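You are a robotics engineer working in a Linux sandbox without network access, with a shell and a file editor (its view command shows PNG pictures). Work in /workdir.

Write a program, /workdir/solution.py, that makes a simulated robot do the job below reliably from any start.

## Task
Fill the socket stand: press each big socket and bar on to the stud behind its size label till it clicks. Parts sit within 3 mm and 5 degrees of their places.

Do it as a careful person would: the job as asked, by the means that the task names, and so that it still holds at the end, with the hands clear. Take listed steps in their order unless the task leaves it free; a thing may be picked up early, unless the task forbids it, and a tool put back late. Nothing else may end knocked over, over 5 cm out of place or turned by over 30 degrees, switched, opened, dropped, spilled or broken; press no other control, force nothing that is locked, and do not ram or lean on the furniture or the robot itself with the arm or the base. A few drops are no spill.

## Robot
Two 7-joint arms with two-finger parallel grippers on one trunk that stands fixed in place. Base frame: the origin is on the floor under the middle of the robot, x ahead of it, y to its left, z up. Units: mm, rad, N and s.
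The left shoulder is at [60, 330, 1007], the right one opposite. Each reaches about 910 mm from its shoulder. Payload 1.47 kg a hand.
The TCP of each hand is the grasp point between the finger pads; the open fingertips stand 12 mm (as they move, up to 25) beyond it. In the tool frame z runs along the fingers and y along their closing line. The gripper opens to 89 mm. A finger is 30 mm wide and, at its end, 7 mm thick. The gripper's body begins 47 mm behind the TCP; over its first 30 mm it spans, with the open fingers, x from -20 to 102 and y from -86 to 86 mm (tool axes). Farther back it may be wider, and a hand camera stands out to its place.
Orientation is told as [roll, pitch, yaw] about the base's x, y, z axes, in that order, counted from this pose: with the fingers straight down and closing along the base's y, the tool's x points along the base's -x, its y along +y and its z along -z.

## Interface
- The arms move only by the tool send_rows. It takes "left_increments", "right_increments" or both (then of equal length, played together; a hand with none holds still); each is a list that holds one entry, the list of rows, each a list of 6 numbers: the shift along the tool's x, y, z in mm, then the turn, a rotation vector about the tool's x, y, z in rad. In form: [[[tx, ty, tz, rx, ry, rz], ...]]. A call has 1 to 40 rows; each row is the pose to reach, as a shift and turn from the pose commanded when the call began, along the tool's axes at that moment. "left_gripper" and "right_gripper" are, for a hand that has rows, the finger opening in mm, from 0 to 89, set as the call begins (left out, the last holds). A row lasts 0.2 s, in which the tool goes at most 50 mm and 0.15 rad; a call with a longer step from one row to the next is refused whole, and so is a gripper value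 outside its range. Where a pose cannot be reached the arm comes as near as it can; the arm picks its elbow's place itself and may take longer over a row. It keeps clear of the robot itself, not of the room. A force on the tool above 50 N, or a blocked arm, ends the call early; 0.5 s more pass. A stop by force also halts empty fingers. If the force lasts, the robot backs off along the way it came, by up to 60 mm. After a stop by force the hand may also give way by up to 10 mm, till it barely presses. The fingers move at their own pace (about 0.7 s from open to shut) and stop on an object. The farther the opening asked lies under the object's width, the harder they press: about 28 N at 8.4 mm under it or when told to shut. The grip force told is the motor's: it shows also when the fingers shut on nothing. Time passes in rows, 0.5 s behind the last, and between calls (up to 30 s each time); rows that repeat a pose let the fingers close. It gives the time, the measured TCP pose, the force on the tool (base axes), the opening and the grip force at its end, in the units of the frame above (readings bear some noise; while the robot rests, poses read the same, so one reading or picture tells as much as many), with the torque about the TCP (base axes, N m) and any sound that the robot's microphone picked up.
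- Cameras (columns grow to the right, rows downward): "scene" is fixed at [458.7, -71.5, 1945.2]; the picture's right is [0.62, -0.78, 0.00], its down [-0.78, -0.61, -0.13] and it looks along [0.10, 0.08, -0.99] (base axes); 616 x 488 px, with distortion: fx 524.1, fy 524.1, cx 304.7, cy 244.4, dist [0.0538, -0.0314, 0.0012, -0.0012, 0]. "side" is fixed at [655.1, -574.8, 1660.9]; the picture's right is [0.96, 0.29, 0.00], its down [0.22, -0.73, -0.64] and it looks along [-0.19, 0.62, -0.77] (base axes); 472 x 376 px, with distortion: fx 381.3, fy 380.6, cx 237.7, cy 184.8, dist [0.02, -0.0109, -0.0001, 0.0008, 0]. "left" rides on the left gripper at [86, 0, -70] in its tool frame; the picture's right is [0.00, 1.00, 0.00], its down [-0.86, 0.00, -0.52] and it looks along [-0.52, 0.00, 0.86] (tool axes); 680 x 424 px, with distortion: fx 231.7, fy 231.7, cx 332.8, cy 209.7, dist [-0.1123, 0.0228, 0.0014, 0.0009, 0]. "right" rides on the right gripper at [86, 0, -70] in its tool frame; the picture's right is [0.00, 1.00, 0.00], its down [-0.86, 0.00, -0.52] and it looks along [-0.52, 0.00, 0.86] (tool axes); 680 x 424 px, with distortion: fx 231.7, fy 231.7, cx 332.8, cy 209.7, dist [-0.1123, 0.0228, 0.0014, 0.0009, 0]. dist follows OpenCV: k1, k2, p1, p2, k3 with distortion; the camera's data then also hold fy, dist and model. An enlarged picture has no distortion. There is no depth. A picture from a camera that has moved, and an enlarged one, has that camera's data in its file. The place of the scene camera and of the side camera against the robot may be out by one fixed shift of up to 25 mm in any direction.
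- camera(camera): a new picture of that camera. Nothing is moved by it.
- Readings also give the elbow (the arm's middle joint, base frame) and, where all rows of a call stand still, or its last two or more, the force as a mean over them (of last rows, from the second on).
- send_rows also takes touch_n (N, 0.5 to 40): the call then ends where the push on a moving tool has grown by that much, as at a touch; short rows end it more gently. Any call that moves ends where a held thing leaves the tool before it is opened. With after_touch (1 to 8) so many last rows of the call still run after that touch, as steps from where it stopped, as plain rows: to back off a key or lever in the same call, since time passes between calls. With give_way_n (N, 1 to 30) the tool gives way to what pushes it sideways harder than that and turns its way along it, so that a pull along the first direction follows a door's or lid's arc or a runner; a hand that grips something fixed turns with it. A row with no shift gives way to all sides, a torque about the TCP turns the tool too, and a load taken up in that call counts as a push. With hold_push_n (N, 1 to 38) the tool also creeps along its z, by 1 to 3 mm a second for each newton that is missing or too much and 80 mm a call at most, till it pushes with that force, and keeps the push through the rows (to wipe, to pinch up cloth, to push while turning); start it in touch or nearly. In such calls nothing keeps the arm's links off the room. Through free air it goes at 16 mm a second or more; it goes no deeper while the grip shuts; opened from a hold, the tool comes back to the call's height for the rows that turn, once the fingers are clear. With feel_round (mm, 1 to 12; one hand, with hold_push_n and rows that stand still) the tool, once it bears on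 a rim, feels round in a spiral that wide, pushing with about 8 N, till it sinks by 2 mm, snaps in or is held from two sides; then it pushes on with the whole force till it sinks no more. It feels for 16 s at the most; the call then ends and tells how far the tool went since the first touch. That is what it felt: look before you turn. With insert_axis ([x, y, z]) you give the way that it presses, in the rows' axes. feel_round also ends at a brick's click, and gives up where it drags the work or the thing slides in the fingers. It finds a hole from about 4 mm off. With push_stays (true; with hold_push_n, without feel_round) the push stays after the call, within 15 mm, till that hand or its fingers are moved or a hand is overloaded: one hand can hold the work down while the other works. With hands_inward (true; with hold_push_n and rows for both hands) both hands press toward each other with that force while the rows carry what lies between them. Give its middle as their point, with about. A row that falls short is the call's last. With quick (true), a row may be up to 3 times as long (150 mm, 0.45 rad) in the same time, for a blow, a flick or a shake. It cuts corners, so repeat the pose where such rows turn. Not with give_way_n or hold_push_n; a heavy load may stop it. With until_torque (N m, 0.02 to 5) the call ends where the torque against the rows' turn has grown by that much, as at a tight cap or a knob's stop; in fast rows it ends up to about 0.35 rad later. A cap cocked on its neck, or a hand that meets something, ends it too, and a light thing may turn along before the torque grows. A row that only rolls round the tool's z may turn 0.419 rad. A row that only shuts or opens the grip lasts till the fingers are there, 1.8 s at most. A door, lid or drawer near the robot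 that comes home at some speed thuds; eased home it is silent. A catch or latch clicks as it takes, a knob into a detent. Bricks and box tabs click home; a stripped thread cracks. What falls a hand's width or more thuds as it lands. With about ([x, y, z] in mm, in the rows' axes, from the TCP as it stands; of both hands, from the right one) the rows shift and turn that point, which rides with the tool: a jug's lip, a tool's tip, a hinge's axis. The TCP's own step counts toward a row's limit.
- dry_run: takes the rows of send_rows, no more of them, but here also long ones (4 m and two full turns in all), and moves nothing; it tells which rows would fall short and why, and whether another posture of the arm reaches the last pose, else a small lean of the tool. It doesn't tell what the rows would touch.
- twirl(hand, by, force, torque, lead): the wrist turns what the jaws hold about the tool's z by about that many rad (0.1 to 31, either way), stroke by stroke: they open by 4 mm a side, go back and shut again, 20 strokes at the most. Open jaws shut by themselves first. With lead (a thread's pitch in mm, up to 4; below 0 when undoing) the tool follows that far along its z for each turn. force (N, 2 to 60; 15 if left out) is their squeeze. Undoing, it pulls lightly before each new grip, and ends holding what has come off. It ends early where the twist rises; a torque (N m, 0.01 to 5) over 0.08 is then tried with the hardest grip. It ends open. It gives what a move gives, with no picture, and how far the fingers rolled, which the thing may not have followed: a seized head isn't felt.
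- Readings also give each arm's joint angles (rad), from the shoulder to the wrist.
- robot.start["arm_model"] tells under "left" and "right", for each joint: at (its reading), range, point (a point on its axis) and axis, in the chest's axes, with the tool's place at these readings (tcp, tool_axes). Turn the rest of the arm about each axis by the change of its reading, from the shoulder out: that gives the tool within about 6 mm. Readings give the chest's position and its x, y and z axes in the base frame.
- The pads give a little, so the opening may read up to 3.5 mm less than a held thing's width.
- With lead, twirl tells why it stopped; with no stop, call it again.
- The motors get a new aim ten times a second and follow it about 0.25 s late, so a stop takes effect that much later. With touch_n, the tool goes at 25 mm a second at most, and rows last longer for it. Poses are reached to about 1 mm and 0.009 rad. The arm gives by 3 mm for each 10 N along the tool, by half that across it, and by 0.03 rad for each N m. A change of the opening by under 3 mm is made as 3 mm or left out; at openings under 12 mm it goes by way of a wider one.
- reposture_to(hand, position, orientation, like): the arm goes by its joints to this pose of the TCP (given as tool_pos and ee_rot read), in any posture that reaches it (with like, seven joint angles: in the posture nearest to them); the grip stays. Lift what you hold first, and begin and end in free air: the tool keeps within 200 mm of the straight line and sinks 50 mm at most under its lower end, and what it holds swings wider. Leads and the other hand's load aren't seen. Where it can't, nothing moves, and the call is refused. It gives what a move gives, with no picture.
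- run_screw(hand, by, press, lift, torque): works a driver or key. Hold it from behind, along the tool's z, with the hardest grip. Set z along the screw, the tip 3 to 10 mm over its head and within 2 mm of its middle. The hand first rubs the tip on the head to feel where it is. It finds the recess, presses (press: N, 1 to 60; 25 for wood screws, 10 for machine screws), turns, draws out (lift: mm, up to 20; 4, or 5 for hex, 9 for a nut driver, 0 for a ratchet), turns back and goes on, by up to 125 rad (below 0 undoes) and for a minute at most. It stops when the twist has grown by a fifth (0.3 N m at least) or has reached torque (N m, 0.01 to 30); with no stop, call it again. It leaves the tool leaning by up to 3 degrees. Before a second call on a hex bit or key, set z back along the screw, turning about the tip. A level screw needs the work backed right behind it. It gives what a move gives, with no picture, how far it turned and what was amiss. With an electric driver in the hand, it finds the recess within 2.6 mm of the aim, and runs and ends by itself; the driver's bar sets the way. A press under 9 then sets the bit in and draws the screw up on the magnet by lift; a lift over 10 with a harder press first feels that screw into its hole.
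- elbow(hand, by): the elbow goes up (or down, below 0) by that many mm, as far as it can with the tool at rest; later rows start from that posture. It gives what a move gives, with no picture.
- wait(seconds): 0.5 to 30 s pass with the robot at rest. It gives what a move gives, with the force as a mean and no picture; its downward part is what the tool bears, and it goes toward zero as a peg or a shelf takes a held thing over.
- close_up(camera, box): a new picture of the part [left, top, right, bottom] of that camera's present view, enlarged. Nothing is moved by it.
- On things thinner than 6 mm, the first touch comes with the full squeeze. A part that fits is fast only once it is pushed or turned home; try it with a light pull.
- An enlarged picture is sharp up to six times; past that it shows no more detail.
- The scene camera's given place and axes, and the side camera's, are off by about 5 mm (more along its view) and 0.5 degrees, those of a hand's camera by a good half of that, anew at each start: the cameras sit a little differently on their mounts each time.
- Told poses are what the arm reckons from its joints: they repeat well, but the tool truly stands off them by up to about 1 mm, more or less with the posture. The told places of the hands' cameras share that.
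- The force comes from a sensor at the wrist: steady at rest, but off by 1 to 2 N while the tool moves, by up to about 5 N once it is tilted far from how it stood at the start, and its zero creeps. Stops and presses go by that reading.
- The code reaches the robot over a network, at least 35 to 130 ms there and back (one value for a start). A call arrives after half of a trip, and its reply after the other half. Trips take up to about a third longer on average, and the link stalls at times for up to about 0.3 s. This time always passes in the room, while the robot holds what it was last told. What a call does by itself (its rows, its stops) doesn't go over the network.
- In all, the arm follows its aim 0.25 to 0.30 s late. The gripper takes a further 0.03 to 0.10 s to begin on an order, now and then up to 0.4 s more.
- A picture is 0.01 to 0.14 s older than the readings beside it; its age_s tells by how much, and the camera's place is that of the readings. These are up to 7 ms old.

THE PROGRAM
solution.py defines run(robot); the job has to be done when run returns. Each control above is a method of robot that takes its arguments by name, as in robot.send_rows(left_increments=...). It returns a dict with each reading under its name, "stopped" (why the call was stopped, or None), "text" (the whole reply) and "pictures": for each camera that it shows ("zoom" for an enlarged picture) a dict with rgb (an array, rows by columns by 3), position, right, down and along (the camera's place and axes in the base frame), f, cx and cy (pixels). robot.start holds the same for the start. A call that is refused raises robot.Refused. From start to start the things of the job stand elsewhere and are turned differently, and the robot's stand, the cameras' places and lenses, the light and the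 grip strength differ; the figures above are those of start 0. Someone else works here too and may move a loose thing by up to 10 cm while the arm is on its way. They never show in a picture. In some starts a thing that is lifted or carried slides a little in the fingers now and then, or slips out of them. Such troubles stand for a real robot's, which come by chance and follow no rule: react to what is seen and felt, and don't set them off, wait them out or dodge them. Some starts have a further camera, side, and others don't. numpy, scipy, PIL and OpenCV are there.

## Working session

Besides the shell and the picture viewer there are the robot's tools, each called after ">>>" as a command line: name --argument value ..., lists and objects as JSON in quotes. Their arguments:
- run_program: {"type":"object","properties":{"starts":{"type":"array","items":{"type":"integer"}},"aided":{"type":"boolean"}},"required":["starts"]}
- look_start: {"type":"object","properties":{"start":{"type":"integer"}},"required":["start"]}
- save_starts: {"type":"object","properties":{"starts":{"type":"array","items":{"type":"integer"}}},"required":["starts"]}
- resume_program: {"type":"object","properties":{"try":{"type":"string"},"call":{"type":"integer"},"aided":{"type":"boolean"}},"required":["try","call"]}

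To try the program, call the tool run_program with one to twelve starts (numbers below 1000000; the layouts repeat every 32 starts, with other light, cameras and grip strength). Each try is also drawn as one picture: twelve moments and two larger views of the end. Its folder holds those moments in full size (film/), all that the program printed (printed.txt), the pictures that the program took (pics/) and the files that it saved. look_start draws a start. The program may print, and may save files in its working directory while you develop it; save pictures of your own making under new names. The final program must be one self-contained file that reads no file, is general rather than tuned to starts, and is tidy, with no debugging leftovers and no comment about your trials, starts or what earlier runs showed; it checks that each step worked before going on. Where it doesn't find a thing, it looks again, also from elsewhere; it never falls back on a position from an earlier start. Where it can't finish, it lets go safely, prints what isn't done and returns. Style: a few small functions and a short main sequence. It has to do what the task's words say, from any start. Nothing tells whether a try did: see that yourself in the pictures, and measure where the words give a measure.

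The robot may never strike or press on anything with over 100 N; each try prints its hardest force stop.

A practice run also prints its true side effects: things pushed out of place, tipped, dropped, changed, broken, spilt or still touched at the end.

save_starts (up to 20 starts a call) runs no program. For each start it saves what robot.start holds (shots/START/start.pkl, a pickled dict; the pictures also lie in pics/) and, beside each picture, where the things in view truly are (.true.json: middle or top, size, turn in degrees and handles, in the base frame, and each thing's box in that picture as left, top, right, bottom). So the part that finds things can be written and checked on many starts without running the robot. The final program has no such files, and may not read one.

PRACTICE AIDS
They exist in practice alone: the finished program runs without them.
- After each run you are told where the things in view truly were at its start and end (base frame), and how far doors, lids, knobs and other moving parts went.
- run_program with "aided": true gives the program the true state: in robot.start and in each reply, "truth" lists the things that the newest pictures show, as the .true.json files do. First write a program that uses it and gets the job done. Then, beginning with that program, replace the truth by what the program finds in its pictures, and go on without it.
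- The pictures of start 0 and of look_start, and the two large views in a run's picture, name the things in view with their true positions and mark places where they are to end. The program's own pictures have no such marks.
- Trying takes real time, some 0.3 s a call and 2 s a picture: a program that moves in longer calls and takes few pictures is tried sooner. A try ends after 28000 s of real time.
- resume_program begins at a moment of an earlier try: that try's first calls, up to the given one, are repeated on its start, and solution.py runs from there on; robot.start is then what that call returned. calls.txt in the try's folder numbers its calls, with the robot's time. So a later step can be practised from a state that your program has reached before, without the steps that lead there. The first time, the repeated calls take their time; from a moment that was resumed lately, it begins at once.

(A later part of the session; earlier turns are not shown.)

```bash
cd /workdir && cat src/z_debug.py; cat runs/031_start531/printed.txt; ls -la runs/031_start531 runs/031_start531/pics | tail -20; tail -45 runs/031_start531/calls.txt | head -22
```

```text
# ---- development logging
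import pickle as _pk, time as _tm, traceback as _tb, builtins as _bi, sys as _sys
np.set_printoptions(precision=1,suppress=True,linewidth=200)
_NAMES=['short ten','short twelve','short thirteen','short fourteen','short fifteen','short seventeen','short nineteen','short twenty-two','deep thirteen','deep seventeen','deep nineteen','deep twenty-one','deep twenty-four','short half-inch bar','long half-inch bar']
_SHORT=dict(zip(_NAMES,[p.name for p in socket_set()])); _SHORT['socket stand']='stand'
_lines=[]; _said=[]
def _p(*a): _lines.append(' '.join(map(str,a)))
def print(*a):
    if isinstance(a[0],Exception) and not isinstance(a[0],Setback): _p(_tb.format_exc()); _said.append('ODD '+repr(a[0])[:150])
    _p('!!',*a); _said.append('#%d '%_spy.n+' '.join(map(str,a))[:70])
class _Spy:
    def __init__(s,r): s._r=r; s.start=r.start; s.Refused=r.Refused; s.n=0; s.pics=0; s.clock=0; s.truth={}; s.fresh=set(); s.verbose=False; s.held=None; s.note(r.start); s.lowelbow=2000; s.grip=None
    def note(s,rep):
        if rep.get('truth'): s.fresh=set()
        for t in rep.get('truth') or []:
            n=_SHORT.get(t['name'].replace(' millimetre socket',''),t['name']); o=s.truth.get(n)
            if o is not None and n!=s.held and (np.linalg.norm(np.subtract(o['centre'],t['centre']))>(1.5 if n=='stand' else 4)): _p('   [truth] %s moved %s -> %s tilt %s yaw %s->%s (call %d)'%(n,o['centre'],t['centre'],t['tilt'],o['yaw'],t['yaw'],s.n))
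            s.truth[n]=t; s.fresh.add(n)
    def __getattr__(s,name):
        f=getattr(s._r,name)
        def g(**kw):
            rep=f(**kw); s.n+=1; s.clock=rep.get('clock',s.clock); s.note(rep); s.last=rep
            if name in('close_up','camera'): s.pics+=1
            side='left' if 'left_increments' in kw else 'right'
            if name=='send_rows':
                s.lowelbow=min(s.lowelbow,rep[side+'_elbow'][2])
                if s.verbose or rep.get('heard') or (rep['stopped'] and ('touch_n' not in kw or 'held' in rep['stopped'])): _p('      #%d'%s.n,np.array(rep[side+'_tool_pos']),'F',np.array(rep[side+'_contact_force']),'gap',rep[side+'_finger_gap'],str(rep['stopped'] or '')[:170],rep.get('heard') or '')
                if 'short' in rep['text']: _p('      #%d SHORT'%s.n,[l[:200] for l in rep['text'].split('\n') if 'short' in l],rep[side+'_joint angles'])
            elif rep.get('heard'): _p('      #%d heard'%s.n,rep['heard'])
            if name=='dry_run' and 'every row is in reach' not in rep['text']: _p('      dry:',rep['text'].strip()[:260].replace('\n',' '))
            return rep
        return g
_spy=None; _log=[]; _cell=[]
def _wrap(name,before=None,after=None,owner=None):
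    f=getattr(owner,name) if owner else globals().get(name)
    if f is None: return
    def g(*a,**k):
        if before: before(*a,**k)
        r=f(*a,**k)
        if after: after(r,*a,**k)
        return r
    if owner: setattr(owner,name,g)
    else: globals()[name]=g
def _tr(part):
    t=_spy.truth.get(part.name)
    if t is None or part.foot is None: return ''
    return 'err %s yaw %.1f tilt %s'%(part.foot+part.axis*part.length/2-t['centre'],wrap(part.yaw-t['yaw'],90),t['tilt'])
def _pack(v):
    p={k:x for k,x in v.picture.items() if k!='rgb'}; p['jpg']=cv2.imencode('.png',v.picture['rgb'])[1]; p['mount']=getattr(v,'mount_',np.zeros(6)); p['wood']=getattr(v,'wood_',WOOD); return p
def _looked(v,arm,point,zoom):
    v.mount_=arm.mount.copy(); v.wood_=arm.wood; who=_sys._getframe(2).f_code.co_name
    if who not in('sweep',): _log.append(dict(kind=who,n=_spy.n,view=_pack(v),side=arm.side,stand=arm.stand,pose=arm.measured(),part=_spy.held,truth=dict(_spy.truth),fresh=set(_spy.fresh),grip=_spy.grip,bench=_cell[0].bench,gap=arm.opening()))
_wrap('look',after=_looked,owner=Arm)
_wrap('__init__',after=lambda r,c,robot:_cell.append(c),owner=Cell)
def _surveyed(r,cell,views):
    _p('survey #%d t=%.0f:'%(_spy.n,_spy.clock),' '.join(p.name+('?' if p.foot is None else '(ASTRAY)' if p.astray else '' if p.upright else '(L)')+';' for p in cell.waiting()))
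    for p in cell.waiting():
        t=_spy.truth.get(p.name)
        if t and p.foot is None: _p('   SURVEY MISS',p.name,t['centre'],t['tilt'])
        elif t and np.linalg.norm(p.foot+p.axis*p.length/2-t['centre'])>5: _p('   SURVEY BAD',p.name,_tr(p))
    _log.append(dict(kind='survey',n=_spy.n,views=[_pack(v) for v in views],stands=[a.stand for a in cell.arms],bench=cell.bench,truth=dict(_spy.truth),seated=[p.seated for p in cell.parts]))
    h=cell.terrain(cell.arms[0]).heights; cv2.imwrite('map%d.png'%_spy.n,np.clip(h*2.,0,255).astype(np.uint8)[::-1,::-1])
_wrap('survey',before=lambda cell:setattr(_spy,'held',None))
_wrap('find_stand',after=lambda r,cell,*a:_p('stand',[a.stand for a in cell.arms],'mounts',[a.mount for a in cell.arms],'wood',[a.wood for a in cell.arms]))
_wrap('map_bench',after=_surveyed)
def _insp(cell,part): _p('== %s #%d t=%.0f'%(part.name,_spy.n,_spy.clock),'ASTRAY %s %s %s'%(part.foot,part.axis*100,_tr(part)) if part.astray else ''); _spy.held=None
def _insp2(r,cell,part): _p('   seen',r.name,r.foot,'' if r.upright else 'lying %.0f'%azimuth(r.axis),_tr(r))
_wrap('inspect',after=_insp2); _wrap('advance',before=_insp)
def _J(arm): return 'J'+str(np.array(arm.reading[arm.side+'_joint angles']))
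def _inhand(arm):
    t=_spy.truth.get(_spy.held); m=arm.measured(); g=_spy.grip; part=[p for p in _cell[0].parts if p.name==_spy.held][0]
    if not t: return ''
    c=placed(m[:4],g['foot']+g['axis']*part.length/2)
    return 'INHAND %s t%s y%d'%((np.array(t['centre'])-c)@np.array([heading(m[3]),heading(m[3]+90),UP]).T,t['tilt'],wrap(t['yaw']-m[3]-g['turn'],90).round())
_wrap('plan',after=lambda r,*a:_p('   plan',r.arm.side,r.grasp,'->',r.goal,r.step,'cost %.0f'%r.cost))
def _picked(r,cell,arm,part,g): _spy.held=part.name; _spy.grip=dict(r.__dict__); _p('   picked #%d gap'%_spy.n,arm.opening(),'off',arm.measured()-arm.pose,_inhand(arm),_J(arm))
_wrap('pick',after=_picked)
def _slid(r,b,a,part): _p('   slide',np.array(r[:1]),'%.2f'%r[1]); _log.append(dict(kind='slide',n=_spy.n,foot=part.foot,part=part.name,r=r))
_wrap('slide',after=_slid)
_wrap('sight_stand',after=lambda r,cell,arm,views,reach:_p('   stand',r-arm.stand,'labels',len(find_labels(views[0],cell.parts,arm.stand,4)),'off',arm.measured()-arm.pose,len(views)==1 and _inhand(arm),_J(arm)))
def _miss(arm):
    t=_spy.truth.get(_spy.held); st=_spy.truth.get('stand'); part=[p for p in _cell[0].parts if p.name==_spy.held][0]
    if not t: return ''
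    e=np.array(t['centre'])-placed([*st['centre'][:2],900,arm.stand[3]],[*part.stud,SEAT_Z+part.length/2]); m=arm.pose
    return 'TRUE %s t%s y%d'%(e@np.array([heading(m[3]),heading(m[3]+90),UP]).T,t['tilt'],wrap(t['yaw']-arm.stand[3],90).round())
_wrap('enter',after=lambda r,arm,pose:_p('   enter h %.1f'%r[0],'F',arm.force()-r[1],arm.clicked,_miss(arm)))
_wrap('push',before=lambda *a:setattr(_spy,'verbose',True),after=lambda *a:setattr(_spy,'verbose',False))
_wrap('engage',after=lambda r,arm,home:_p('   ENGAGED',_spy.held,r,'click',arm.clicked,'pitch %.0f depth %.1f'%(home[4],arm.measured()[2]-home[2]),_miss(arm)))
_wrap('press',before=lambda arm,part,top:_p('   before press',_miss(arm)),after=lambda r,arm,part,top:(_p('   PRESSED',part.name,r,'click',arm.clicked,_miss(arm)),_said.append('press %s %s'%(part.name,arm.clicked))))
_wrap('let_go',before=lambda arm,by:_p('   let go F',arm.force(),arm.measured(),_J(arm)))
_wrap('lift_elbow',before=lambda arm:abs(arm.joints()[2])>.8 and _p('   elbow',arm.side,_J(arm),arm.pose),after=lambda r,arm:abs(arm.joints()[2])>.7 and _p('   elbow ->',_J(arm)),owner=Arm)
_wrap('cramped',after=lambda r,arm:r and _p('   cramped',arm.side,_J(arm)),owner=Arm)
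_plan=plan
def plan(cell,part):
    try: return _plan(cell,part)
    except Blocked: _p('   BLOCKED',part.name); _said.append('B '+part.name); raise
_run=run
def run(robot):
    global _spy
    _spy=_Spy(robot); t0=_tm.process_time()
    try: _run(_spy)
    except Exception: _p(_tb.format_exc()); _said.append('CRASH '+_tb.format_exc()[-200:])
    if _spy.truth:
        _spy.held=None; _spy.camera(camera='scene'); st=_spy.truth['stand']; yaw=_cell[0].arms[0].stand[3]; fr=[*st['centre'][:2],900,yaw+wrap(st['yaw']-yaw,180)]; bad=[]
        for p in socket_set():
            t=_spy.truth[p.name]; e=np.array(t['centre'])-placed(fr,[*p.stud,SEAT_Z+p.length/2])
            if np.hypot(*e[:2])>3.5 or abs(e[2])>1.1 or t['tilt']>2: bad.append('%s %s t%s'%(p.name,e.round(),t['tilt']))
        _said.append('VERDICT '+('ALL SEATED' if not bad else '; '.join(bad)))
    _said.append('calls %d pics %d clock %.0f cpu %.0f elbow %.0f MB %d'%(_spy.n,_spy.pics,_spy.clock,_tm.process_time()-t0,_spy.lowelbow,__import__('resource').getrusage(0).ru_maxrss/1024))
    _bi.print(' | '.join(_said[-12:])); open('dbg.txt','w').write('\n'.join(_lines+_said[-2:])+'\n')
    _pk.dump(_log,open('log.pkl','wb'))
-rw-r--r-- 1 agent agent    200 Jan  1  1970 286_zoom.json
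-rw-r--r-- 1 agent agent 362138 Jan  1  1970 286_zoom.png
-rw-r--r-- 1 agent agent    200 Jan  1  1970 290_zoom.json
-rw-r--r-- 1 agent agent 392137 Jan  1  1970 290_zoom.png
-rw-r--r-- 1 agent agent    199 Jan  1  1970 306_zoom.json
-rw-r--r-- 1 agent agent 345775 Jan  1  1970 306_zoom.png
-rw-r--r-- 1 agent agent    200 Jan  1  1970 309_zoom.json
-rw-r--r-- 1 agent agent 356258 Jan  1  1970 309_zoom.png
-rw-r--r-- 1 agent agent    200 Jan  1  1970 313_zoom.json
-rw-r--r-- 1 agent agent 367368 Jan  1  1970 313_zoom.png
-rw-r--r-- 1 agent agent    197 Jan  1  1970 317_zoom.json
-rw-r--r-- 1 agent agent 371505 Jan  1  1970 317_zoom.png
-rw-r--r-- 1 agent agent    198 Jan  1  1970 333_zoom.json
-rw-r--r-- 1 agent agent 347109 Jan  1  1970 333_zoom.png
-rw-r--r-- 1 agent agent    200 Jan  1  1970 336_zoom.json
-rw-r--r-- 1 agent agent 346822 Jan  1  1970 336_zoom.png
-rw-r--r-- 1 agent agent    197 Jan  1  1970 346_zoom.json
-rw-r--r-- 1 agent agent 329811 Jan  1  1970 346_zoom.png
-rw-r--r-- 1 agent agent    198 Jan  1  1970 349_zoom.json
-rw-r--r-- 1 agent agent 329202 Jan  1  1970 349_zoom.png
266 465.1 s close_up
267 466.7 s dry_run
268 469.2 s send_rows
269 469.3 s close_up
270 470.6 s send_rows
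271 473.3 s send_rows
272 474.8 s send_rows
273 474.9 s close_up
274 481.3 s send_rows
275 486.0 s send_rows
276 487.4 s elbow
277 487.5 s close_up
278 489.2 s send_rows
279 491.4 s send_rows
280 492.9 s send_rows
281 494.4 s send_rows
282 495.9 s send_rows
283 497.3 s send_rows
284 498.8 s send_rows
285 500.2 s send_rows
286 501.7 s send_rows
287 503.0 s send_rows
```

View /workdir/runs/031_start531/film.png

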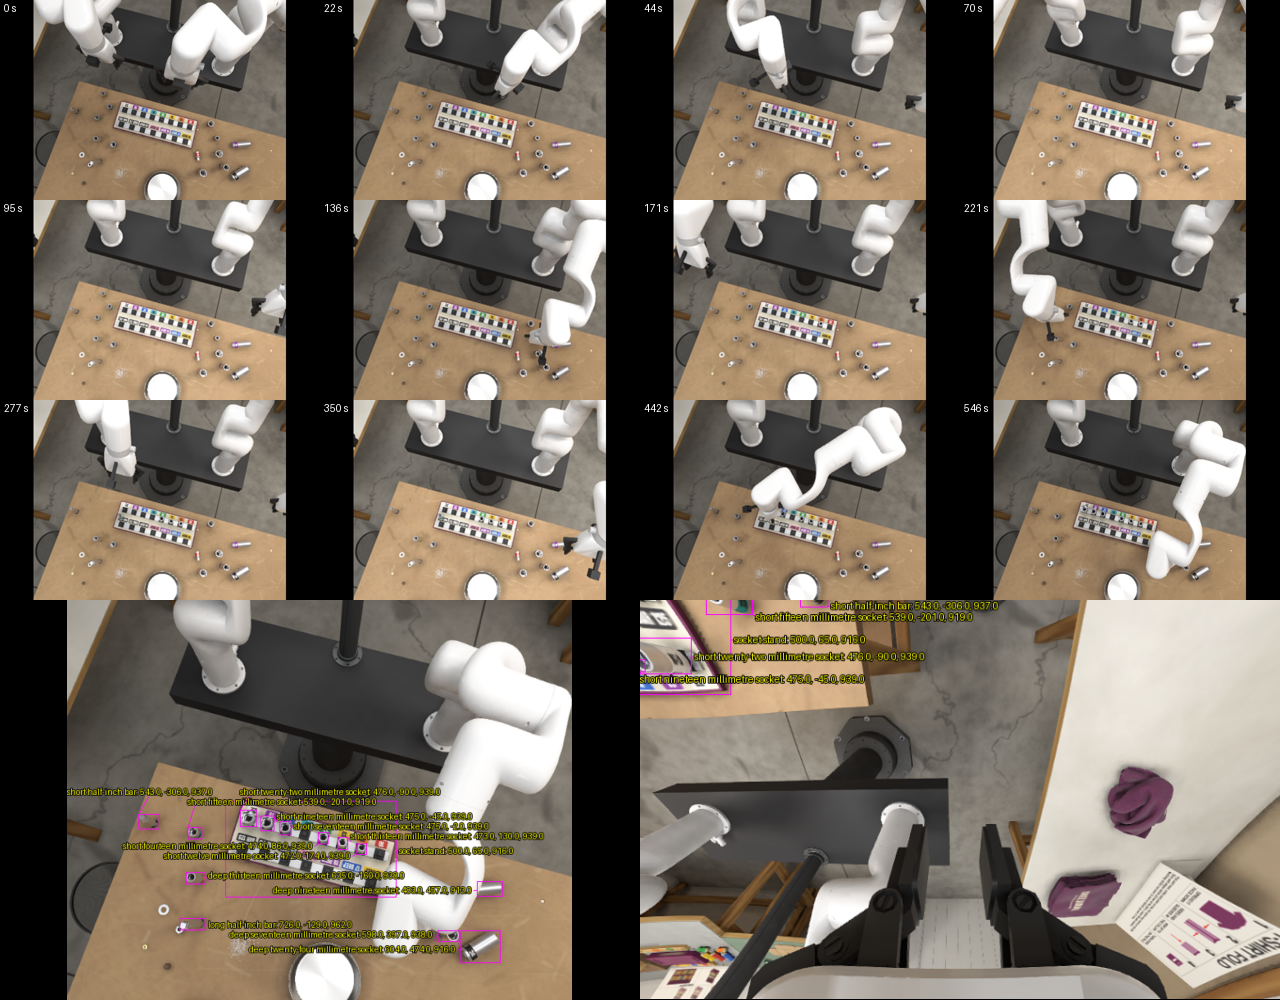

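```bash
cd /workdir && grep -n -i -B14 -A10 "force on the tool\|overload\|50 N" runs/031_start513/dbg.txt | cut -c1-230 | head -80; tail -2 runs/031_start5*/dbg.txt | cut -c1-200; grep -n "def climb" -A22 src/b_see.py; free -m
```

```text
202-      #509 [ 575.8  275.3 1002.7] F [-0.8  0.   3. ] gap 23.6  
203-      #510 [ 576.2  275.2 1002.2] F [-0.9  0.   5. ] gap 23.6  
204-      #511 [ 576.3  274.8 1001.7] F [-0.7  0.2  7.8] gap 23.6  
205-   enter h 4.3 F [ 0.1 -0.1  9.4] False TRUE [0.1 0.5 4.5] t0 y2
206-      #512 [ 576.4  274.6 1001.6] F [-0.9  0.5 10.8] gap 23.6  
207-      #513 [576.7 274.5 999.1] F [-1.2 -0.3 12.1] gap 23.6  
208-      #514 [576.4 274.4 996.5] F [-1.5 -0.5 11.3] gap 23.6  
209-      #515 [576.8 274.3 994.3] F [-1.4  0.7 11.4] gap 23.6  
210-   ENGAGED 17 deep True click False pitch 0 depth -3.0 TRUE [0.1 0.5 3.5] t1 y3
211-   let go F [2.5 0.1 0.5] [575.9 274.5 994.4 -38.3   0.5] J[-0.3  0.2  0.4  1.8 -0.1  1.2 -0.5]
212-   before press TRUE [0.1 0.5 3.5] t0 y2
213-      #522 [ 576.3  275.1 1026.2] F [-1.1  0.5  2.9] gap 15.1  
214-      #523 [ 576.4  274.7 1026.2] F [-1.5  0.6  7.1] gap 15.1  
215-      #524 [ 576.6  274.9 1026. ] F [-1.7  0.7  9.8] gap 15.1  
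216:      #525 [ 575.3  275.4 1022.2] F [-0.9  0.3  0.8] gap 15.1 stopped in row 4 (left hand): the force on the tool passed its limit at 50 N (the readings are from after the stop); the commanded pose is now the measured one snap
217-      #526 [ 575.5  275.3 1022.1] F [-1.9  0.7  4.6] gap 15.1  
218-      #527 [ 575.6  275.3 1022.1] F [-2.6  0.9  7.7] gap 15.1  
219-   PRESSED 17 deep True click True TRUE [0.1 0.5 0.5] t0 y2
220-== 19 deep #529 t=896 
221-   seen 19 deep [560.  515.1 899.3]  err [-2.   1.1 -0.2] yaw -0.5 tilt 0
222-   plan left [560.  515.1 977.3  55.    0. ] -> [576.9 224.9 997.2 -49.6   0. ] seat cost 0
223-   picked #538 gap 26.0 off [ 0.5  0.2 -0.3 -0.1 -0.3] INHAND [-0.4 -0.6  1.3] t1 y0 J[-0.6  0.2  0.3  1.8 -0.1  1.2  0.6]
224-   slide [0.] 0.88
225-   stand [ 1.   0.5 -0.  -0.4] labels 1 off [-0.2  0.4 -0.4  0.1  0.2] INHAND [0.9 0.  0.4] t0 y0 J[-0.1  0.2  0.3  1.7 -0.1  1.3 -0.6]
226-      #546 [ 578.7  223.8 1005.8] F [-1.1 -0.5  1.2] gap 25.7  
154:def climb(score, start, spread, widths):
155-    """Maximises score(candidates, width) by random search in a shrinking range; gives (value, best)."""
156-    random, best = np.random.default_rng(0), start
157-    for step, width in enumerate(widths):
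158-        tries = best + random.normal(size=(40 * np.count_nonzero(spread), len(best))) * spread * .65 ** step
159-        tries[0] = best
160-        best = tries[np.argsort(-score(tries, width))[:3]].mean(0)
161-    return score(best[None], widths[-1])[0], best
162-
163-
164-def standing(part, places, bench, upright):
165-    """Spots of a part on its foot or its head. A spot is the middle of its band, and its axis' heading and slope."""
166-    return combine(places, [bench + (BAND if upright else part.length - BAND)], [0], [90 if upright else -90])
167-
168-
169-def lying(part, places, bench, headings=np.arange(0, 360, 15)):
170-    """Spots of a part that lies flat."""
171-    height = bench + part.radius + (part.shoulder - BAND) * part.droop
172-    return combine(places, [height], headings, [-np.degrees(part.droop)])
173-
174-
175-def sightings(views, part, spots, widths, most):
176-    """The best few separate poses of a part near the spots, as (score, part, foot, axis)."""
               total        used        free      shared  buff/cache   available
Mem:            3984         374        3221          13         639        3610
Swap:              0           0           0tail: option used in invalid context -- 2
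```

>>> run_program --starts '[531]' --aided true

```text
start 531: the program ran to its end; ended at 1098 s after 647 calls; force stops 0; side effects: none; picture: runs/032_start531/film.png
truly, at the start (base frame, mm): socket stand middle [500.0, 65.0, 916.0], turned -89.0 degrees; short ten millimetre socket middle [584.0, 284.0, 911.0], turned 22.0 degrees; short twelve millimetre socket middle [487.0, 345.0, 919.0], turned -118.0 degrees; short thirteen millimetre socket middle [432.0, -209.0, 919.0], turned -104.0 degrees; short fourteen millimetre socket middle [546.0, -198.0, 919.0], turned -129.0 degrees; short fifteen millimetre socket middle [482.0, -161.0, 919.0], turned -134.0 degrees; short seventeen millimetre socket middle [639.0, -89.0, 919.0], turned -141.0 degrees; short nineteen millimetre socket middle [433.0, 305.0, 919.0], turned -93.0 degrees; short twenty-two millimetre socket middle [550.0, 367.0, 919.0], turned -90.0 degrees; deep thirteen millimetre socket middle [635.0, -160.0, 938.0], turned -117.0 degrees; deep seventeen millimetre socket middle [598.0, 397.0, 938.0], turned -68.0 degrees; deep nineteen millimetre socket middle [483.0, 457.0, 913.0], turned -127.0 degrees; deep twenty-one millimetre socket middle [646.0, 311.0, 938.0], turned -62.0 degrees; deep twenty-four millimetre socket middle [604.0, 474.0, 916.0], turned 136.0 degrees; short half-inch bar middle [543.0, -306.0, 937.0], turned -106.0 degrees; long half-inch bar middle [726.0, -129.0, 962.0], turned -87.0 degrees
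truly, at the end (base frame, mm): socket stand middle [500.0, 65.0, 916.0], turned -89.0 degrees; short ten millimetre socket middle [471.0, 218.0, 939.0], turned -89.0 degrees; short twelve millimetre socket middle [472.0, 174.0, 939.0], turned -177.0 degrees; short thirteen millimetre socket middle [473.0, 130.0, 939.0], turned -89.0 degrees; short fourteen millimetre socket middle [474.0, 86.0, 939.0], turned -88.0 degrees; short fifteen millimetre socket middle [474.0, 42.0, 939.0], turned -89.0 degrees; short seventeen millimetre socket middle [475.0, -2.0, 939.0], turned -88.0 degrees; short nineteen millimetre socket middle [476.0, -46.0, 939.0], turned -178.0 degrees; short twenty-two millimetre socket middle [476.0, -90.0, 939.0], turned -178.0 degrees; deep thirteen millimetre socket middle [539.0, 215.0, 959.0], turned -87.0 degrees; deep seventeen millimetre socket middle [540.0, 165.0, 959.0], turned -91.0 degrees; deep nineteen millimetre socket middle [540.0, 116.0, 959.0], turned 1.0 degrees; deep twenty-one millimetre socket middle [541.0, 66.0, 959.0], turned -90.0 degrees; deep twenty-four millimetre socket middle [543.0, 16.0, 959.0], turned -89.0 degrees; short half-inch bar middle [543.0, -35.0, 958.0], turned -90.0 degrees; long half-inch bar middle [544.0, -85.0, 983.0], turned -91.0 degrees
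#251 the left arm was stopped: stopped in row 6 (left hand): the held thing | #516 the left arm was stopped: stopped in row 10 (left hand): the held thin | #646 Not on their studs: none | VERDICT ALL SEATED | calls 647 pics 136 clock 1098 cpu 108 elbow 1151 MB 563
```

```bash
cd /workdir && cat src/b_see.py; for f in runs/031_start5*/dbg.txt; do tail -n1 $f; done
```

```text
# ---------------------------------------------------------------- seeing

def likeness(relative, kind, f):
    """Maps of how much each pixel looks like bench, metal or a band's colour, from 0 to 1."""
    light = relative.mean(2)
    shares = relative / (3 * light[..., None])
    if kind == 'bench':
        return {kind: np.minimum(2 - np.linalg.norm(shares - 1 / 3, axis=2) / .025, 5 * light - 2)}
    if kind == 'metal':
        return {kind: (shares[..., 2] - shares[..., 0]) / .16}
    if kind == 'black':
        return {kind: (.65 - light) / .35}
    if kind == 'white':     # told by its black digits
        size = round(f / 75) | 1
        paper = cv2.morphologyEx(light, cv2.MORPH_CLOSE, np.ones((size, size)))
        plain = (paper > .5) & (np.abs(shares[..., 1] - .325) < .04) & (shares[..., 2] > .28)
        return {kind: 3 * cv2.GaussianBlur(np.maximum(.9 - light / paper, 0) * plain, None, size / 3.5)}
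    greys = np.linspace((.333, .333, .333), (.257, .313, .43), 5)
    vivid = {name: float(np.linalg.norm(greys - colour, axis=1).min()) for name, colour in COLOURS.items()}
    near = {name: 1 - np.linalg.norm(shares - np.float32(COLOURS[name]), axis=2) / vivid[name] for name in COLOURS}
    nearest = np.max(list(near.values()), 0)
    return {name: np.minimum(1.15 * like, 1) * np.where(like < nearest, .3, 1) for name, like in near.items()}


class View:
    """An undistorted picture, with its camera's place corrected by the mount (shift, rotation vector)."""

    def __init__(self, picture, mount=np.zeros(6), wood=WOOD):
        self.picture, self.rgb, self.maps = picture, picture['rgb'], {}
        self.corners = None     # where it shows the stand's corners
        pixels = np.float32(self.rgb[::4, ::4]).reshape(-1, 3) + 1
        bare = np.ptp(np.log(pixels / wood), axis=1) < .13
        self.wood = np.median(pixels[bare], 0) if bare.mean() > .03 else wood
        self.remount(mount)

    def remount(self, mount):
        axes = np.array([self.picture[name] for name in ('right', 'down', 'along')])
        self.mount, self.eye = mount, self.picture['position'] + mount[:3] @ axes
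        self.axes = Rotation.from_rotvec(mount[3:], degrees=True).as_matrix() @ axes
        return self

    def project(self, points):
        seen, lens = (points - self.eye) @ self.axes.T, self.picture
        return seen[..., :2] / np.maximum(seen[..., 2:], 1) * lens['f'] + (lens['cx'], lens['cy'])

    def frames(self, pixels, margin=0):
        (height, width), x, y = self.rgb.shape[:2], pixels[..., 0], pixels[..., 1]
        return (x > margin) & (y > margin) & (x < width - 1 - margin) & (y < height - 1 - margin)

    def shows(self, points):
        return self.frames(self.project(points), 5)

    def sample(self, image, points):
        """The image's values at a two-dimensional array of points; NaN outside the picture."""
        pixels = np.float32(self.project(points))
        values = np.float32(cv2.remap(image, pixels, None, cv2.INTER_LINEAR))
        values[~self.frames(pixels)] = np.nan
        return values

    def like(self, kind, points, blur=0):
        """How much the points look like that kind of thing."""
        if kind not in self.maps:
            for name, like in likeness((np.float32(self.rgb) + 1) / self.wood, kind, self.picture['f']).items():
                self.maps[name] = np.uint8(255 * np.clip(like, 0, 1))
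        return self.sample(cv2.GaussianBlur(self.maps[kind], None, blur) if blur else self.maps[kind], points) / 255

    def contrast(self, kind, inner, outer):
        return self.like(kind, inner) - self.like(kind, outer)


class Change(View):
    """The edges that a view of the stand shows and an earlier one did not, leaving out the known parts."""

    def __init__(self, view, earlier, known):
        super().__init__(view.picture, view.mount, view.wood)
        warp = cv2.getPerspectiveTransform(np.float32(earlier.corners), np.float32(view.corners))
        rgb = cv2.warpPerspective(earlier.rgb, warp, view.rgb.shape[1::-1], borderMode=cv2.BORDER_REPLICATE)
        self.pair = view, View(dict(view.picture, rgb=rgb), view.mount, earlier.wood)
        self.blind = np.zeros(rgb.shape[:2], np.float32)
        for part in known:
            ring = Rotation.align_vectors(part.axis, UP)[0].apply(heading(np.arange(0, 360, 20))) * (part.radius + 2)
            ends = part.foot + np.vstack([ring, ring + (part.length + 1) * part.axis])
            cv2.fillConvexPoly(self.blind, cv2.convexHull(np.int32(view.project(ends))), np.nan)
        self.tones = [np.log(cv2.GaussianBlur(np.float32(one.rgb), None, .6) / one.wood + .12) for one in self.pair]
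        now, before = (np.hypot(*np.gradient(tones, axis=(0, 1))).max(2) for tones in self.tones)
        self.busy = cv2.GaussianBlur(np.clip(10 * (now - cv2.dilate(before, np.ones((3, 3)))) - .15, 0, 1), None, 4)

    def like(self, kind, points, blur=0):
        """How thick the new edges lie round the points."""
        return self.sample(self.busy + self.blind, points)

    def contrast(self, kind, inner, outer):
        if kind == 'metal':
            now, before = (self.sample(tones, inner) - self.sample(tones, outer) for tones in self.tones)
            new = np.clip(4 * np.minimum(np.abs(now), np.abs(now - before)).max(-1) - .12, 0, 1)
        else:
            now, before = (view.contrast(kind, inner, outer) for view in self.pair)
            new = now - np.maximum(before, 0)
        return new + self.sample(self.blind, inner) + self.sample(self.blind, outer)


def edges(part, rise, width, count):
    """A part's visible edges as (likeness, points just inside, points just outside).

    Their x points towards the camera and their z along the part, which rises by that much of its length.
    """
    def arc(radius, s, half):
        return heading(np.linspace(-half, half, count)) * radius + s * UP

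    def flanks(start, end, grow):
        s = np.repeat(np.linspace(start, end, count // 2), 2)
        return np.c_[0 * s, (part.radius_at(s) + grow) * np.resize([1, -1], len(s)), s]

    def band(grow):
        along = grow * (1.5 if abs(rise) > .7 else 1)
        return np.vstack([arc(part.radius, 6 - along, 55), arc(part.radius, 20 + along, 55), flanks(9, 17, grow)])

    def shaft(grow):
        return flanks(23, part.length - (15 if part.is_bar else 3), grow - .7)

    def ends(grow):
        return np.vstack([arc(part.radius, -grow, 40), arc(part.rim, part.length + grow, 40)])

    found = [(part.colour, band(-width), band(width))]
    if part.colour == 'white':
        found = [('white', arc(part.radius, BAND, 45), arc(part.radius, 2, 45))]
    if abs(rise) > .7:
        radius, s = (part.rim, part.length) if rise > 0 else (part.radius, 0)
        return found + [('metal', *(arc(radius + grow, s, 180 - 180 / count) for grow in (-width, width)))]
    return found + [('metal', shaft(-width), shaft(width)), ('metal', ends(-1.3 * width), ends(1.3 * width))]


def match(views, part, feet, axes, width, count=8):
    """How well the views show the part at each of the poses: the geometric mean of its edges' contrasts."""
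    model = edges(part, axes[0, 2], width, count)
    total, weight = np.full((len(model), len(feet)), .02), np.full((len(model), len(feet)), .1)
    for view in views:
        seen = np.flatnonzero(view.shows(feet + BAND * axes))
        if not len(seen):
            continue
        foot, axis = feet[seen], axes[seen]
        side = np.cross(axis, unit(view.eye - foot))
        slant = np.clip(np.linalg.norm(side, axis=1) / .3 - .7, 0, 1)
        frames = np.stack([np.cross(unit(side), axis), unit(side), axis], 1)
        for k, (kind, inner, outer) in enumerate(model):
            contrast = view.contrast(kind, *(foot[:, None] + points @ frames for points in (inner, outer)))
            trust = np.isfinite(contrast).mean(1) * (1 if kind == 'metal' else slant ** 2)
            total[k, seen] += trust * np.nan_to_num(contrast).mean(1)
            weight[k, seen] += trust
    return np.maximum(total / weight, .01).prod(0) ** (1 / len(model))


def climb(score, start, spread, widths):
    """Maximises score(candidates, width) by random search in a shrinking range; gives (value, best)."""
    random, best = np.random.default_rng(0), start
    for step, width in enumerate(widths):
        tries = best + random.normal(size=(40 * np.count_nonzero(spread), len(best))) * spread * .65 ** step
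        tries[0] = best
        best = tries[np.argsort(-score(tries, width))[:3]].mean(0)
    return score(best[None], widths[-1])[0], best


def standing(part, places, bench, upright):
    """Spots of a part on its foot or its head. A spot is the middle of its band, and its axis' heading and slope."""
    return combine(places, [bench + (BAND if upright else part.length - BAND)], [0], [90 if upright else -90])


def lying(part, places, bench, headings=np.arange(0, 360, 15)):
    """Spots of a part that lies flat."""
    height = bench + part.radius + (part.shoulder - BAND) * part.droop
    return combine(places, [height], headings, [-np.degrees(part.droop)])


def sightings(views, part, spots, widths, most):
    """The best few separate poses of a part near the spots, as (score, part, foot, axis)."""
    def poses(tries):
        slopes = np.radians(tries[:, 4:])
        axes = heading(tries[:, 3]) * np.cos(slopes) + UP * np.sin(slopes)
        return tries[:, :3] - BAND * axes, axes

    def score(tries, width):
        return match(views, part, *poses(tries), width, 8 if len(tries) > 200 else 16)

    found, batches = [], [spots[first:first + 9000] for first in range(0, len(spots), 9000)]
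    values = np.array([value for batch in batches for value in score(batch, 2.5)])
    while len(found) < most and values.max(initial=0) > .1:
        start = spots[values.argmax()]
        values[np.linalg.norm(spots[:, :2] - start[:2], axis=1) < 15] = 0
        value, best = climb(score, start, (np.ptp(spots, axis=0) > 0) * (2, 2, 2, 6, 6), widths)
        (foot,), (axis,) = poses(best[None])
        found.append((value, part, foot, axis))
    return found


def overhead(views, kind, points, blur=0):
    """A map of a likeness at the points, averaged over the views that show them."""
    layers = np.array([view.like(kind, points, blur) for view in views])
    return np.nansum(layers, 0) / np.maximum(np.isfinite(layers).sum(0), 1)


def core(part, foot, axis):
    """Points along a part's axis."""
    return foot + np.linspace(6, part.length - 6, 12)[:, None] * axis


def overlap(a, b):
    """Whether two (part, foot, axis) would fill the same space."""
    return np.linalg.norm(core(*a)[:, None] - core(*b), axis=2).min() < 16


def read_digits(view, part, foot, axis):
    """The direction of a flat of an upright part's square, from the digits printed over each, and how sure it is."""
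    angles = azimuth(view.eye - foot) + np.arange(-60, 61)
    tilt = Rotation.from_rotvec(np.cross(UP, axis))
    points = foot + tilt.apply(heading(angles)) * part.radius + np.linspace(7, 19, 25)[:, None, None] * axis
    band = np.nan_to_num(np.log(view.sample(view.rgb, points).mean(2) + 1))
    band -= cv2.blur((band[:1] + band[-1:]) / 2, (21, 1))
    ink = (band if part.colour == 'black' else np.abs(band)).max(0)
    ink = np.minimum(ink, np.percentile(ink, 75))
    tries = lattice(np.arange(0, 90, .5), np.arange(16, 36, 2)).reshape(-1, 2)
    blocks = np.clip((tries[:, 1:] - np.abs(wrap(angles - tries[:, :1], 90))) / 3 + .5, 0, 1)
    fit = unit(blocks - blocks.mean(1, keepdims=True)) @ unit(ink - ink.mean())
    return tries[fit.argmax(), 0] + .5, fit.max()


def slide(before, after, part):
    """How far an upright part, seen first where it was taken, has sunk in the fingers, and how sure that is."""
    def pattern(view, points):
        image = cv2.GaussianBlur(np.log(np.nan_to_num(view.sample(view.rgb, points)) + 30), None, 1)
        strength = np.hypot(*np.gradient(image, axis=(0, 1))).max(2).ravel() ** .5
        return unit(strength - strength.mean())

    rim = part.rim
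    patch = lattice(np.arange(-rim - 1, rim + 12, .4), np.arange(-.7 * rim, .7 * rim, .4), [part.length])
    patch = placed([*part.foot, azimuth(before.eye - part.foot)], patch[:, :, 0])
    carried = (patch - before.eye) @ before.axes.T @ after.axes + after.eye
    depths = np.arange(-8, 25, .5)
    fit = np.array([pattern(after, carried - depth * UP) for depth in depths]) @ pattern(before, patch)
    return depths[fit.argmax()], fit.max()


def bench_colour(views, stand):
    """The bench's colour in these views, taken from round the stand."""
    patch = lattice(np.arange(-260, 261, 8), np.arange(-80, 111, 8), [0])[:, :, 0]
    outside = (np.abs(patch[..., :2]) > np.array(STAND_HALF) + 12).any(-1)
    return np.nanmedian(np.vstack([view.sample(view.rgb, placed(stand, patch))[outside] for view in views]), 0)


def rough_stand(view, parts, near, reach, yaws):
    """The stand's frame to a few mm, by matching a drawing of it within reach of a point."""
    drawing = np.full((124, 44, 3), (1.3, 1.5, 1.8), np.float32)
    x, y = np.moveaxis(lattice(np.arange(-184.5, 186, 3), np.arange(-64.5, 66, 3)), 2, 0)
    for part in parts:
        paint = {'black': .7, 'white': 1.5}.get(part.colour) or 3.3 * np.array(COLOURS[part.colour])
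        drawing[(abs(x - part.label[0]) < part.label_half) & (abs(y - part.label[1]) < 9)] = paint
        drawing[(abs(x - part.stud[0]) < 12) & (abs(y - part.stud[1]) < 12)] = .35
    drawing[(abs(x) > 183) | (abs(y) > 63)] = (.7, .35, .7)
    area = lattice(*(np.arange(1.5 - half - reach, half + reach, 3) for half in STAND_HALF), [LABEL_Z])[:, :, 0]
    found = []
    for yaw in yaws:
        seen = np.nan_to_num(view.sample(view.rgb, placed([*near[:3], yaw], area)) / view.wood, nan=1)
        fit = cv2.matchTemplate(seen, drawing, cv2.TM_CCOEFF_NORMED)
        shift = 3 * np.array(np.unravel_index(fit.argmax(), fit.shape)) - reach
        found.append((fit.max(), np.r_[placed([*near[:3], yaw], [*shift, 0]), yaw]))
    return max(found, key=lambda f: f[0])


def find_labels(view, parts, stand, reach=6):
    """Pairs of a label's middle in the stand's frame and the pixel where the view shows it, found by its edges."""
    ink, pairs = np.float32(view.rgb.min(2)), []
    shifts = lattice(*[np.arange(-reach, reach + .1, .25)] * 2, [0]).reshape(-1, 1, 3)
    for part in parts:
        half = part.label_half
        sides = np.array([[(x, y, 0) for y in np.linspace(-6, 4, 8)] for x in (-half, half)]
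                         + [[(x, -9, 0) for x in np.linspace(3 - half, half - 3, 8)]]) + part.label
        outward = np.array([[(-.7, 0, 0)], [(.7, 0, 0)], [(0, -.7, 0)]])
        if part.colour in ('white', 'pink') or not view.shows(placed(stand, sides)).all():
            continue
        paper, paint = (view.sample(ink, placed(stand, shifts + points.reshape(-1, 3)))
                        for points in (sides + outward, sides - outward))
        steps = np.nan_to_num((paper - paint) / (paper + paint + 22)).clip(1e-3).reshape(-1, 3, 8)
        fit = np.exp(np.log(steps).mean((1, 2)))
        best = shifts[fit.argmax(), 0]
        peak = (fit > .85 * fit.max()) & (np.abs(shifts[:, 0] - best).max(1) < 1)
        inside = placed(stand, sides - 1.6 * outward + best)
        colours = {name: np.nan_to_num(view.like(name, inside)).mean() for name in [*COLOURS, 'black']}
        if fit.max() > .07 and np.abs(best).max() < reach and max(colours, key=colours.get) == part.colour:
            pairs.append((part.label, view.project(placed(stand, part.label + shifts[peak, 0].mean(0)))))
    return pairs


def label_errors(view, pairs, stand):
    """By how many mm each label is seen off the place that this frame of the stand gives it."""
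    points = placed(stand, [label for label, _ in pairs])
    scale = np.linalg.norm(points - view.eye, axis=1, keepdims=True) / view.picture['f']
    return ((view.project(points) - [pixel for _, pixel in pairs]) * scale).ravel()

calls 838 pics 188 clock 1392 cpu 159 elbow 1129 MB 551
calls 676 pics 140 clock 1128 cpu 123 elbow 1141 MB 569
calls 563 pics 98 clock 1008 cpu 89 elbow 1184 MB 456
calls 566 pics 99 clock 961 cpu 89 elbow 1158 MB 453
calls 617 pics 122 clock 1064 cpu 108 elbow 1177 MB 526
calls 646 pics 123 clock 1158 cpu 109 elbow 1165 MB 505
calls 576 pics 100 clock 1018 cpu 93 elbow 1128 MB 455
calls 495 pics 92 clock 865 cpu 78 elbow 1163 MB 454
calls 567 pics 115 clock 1012 cpu 101 elbow 1123 MB 526
```

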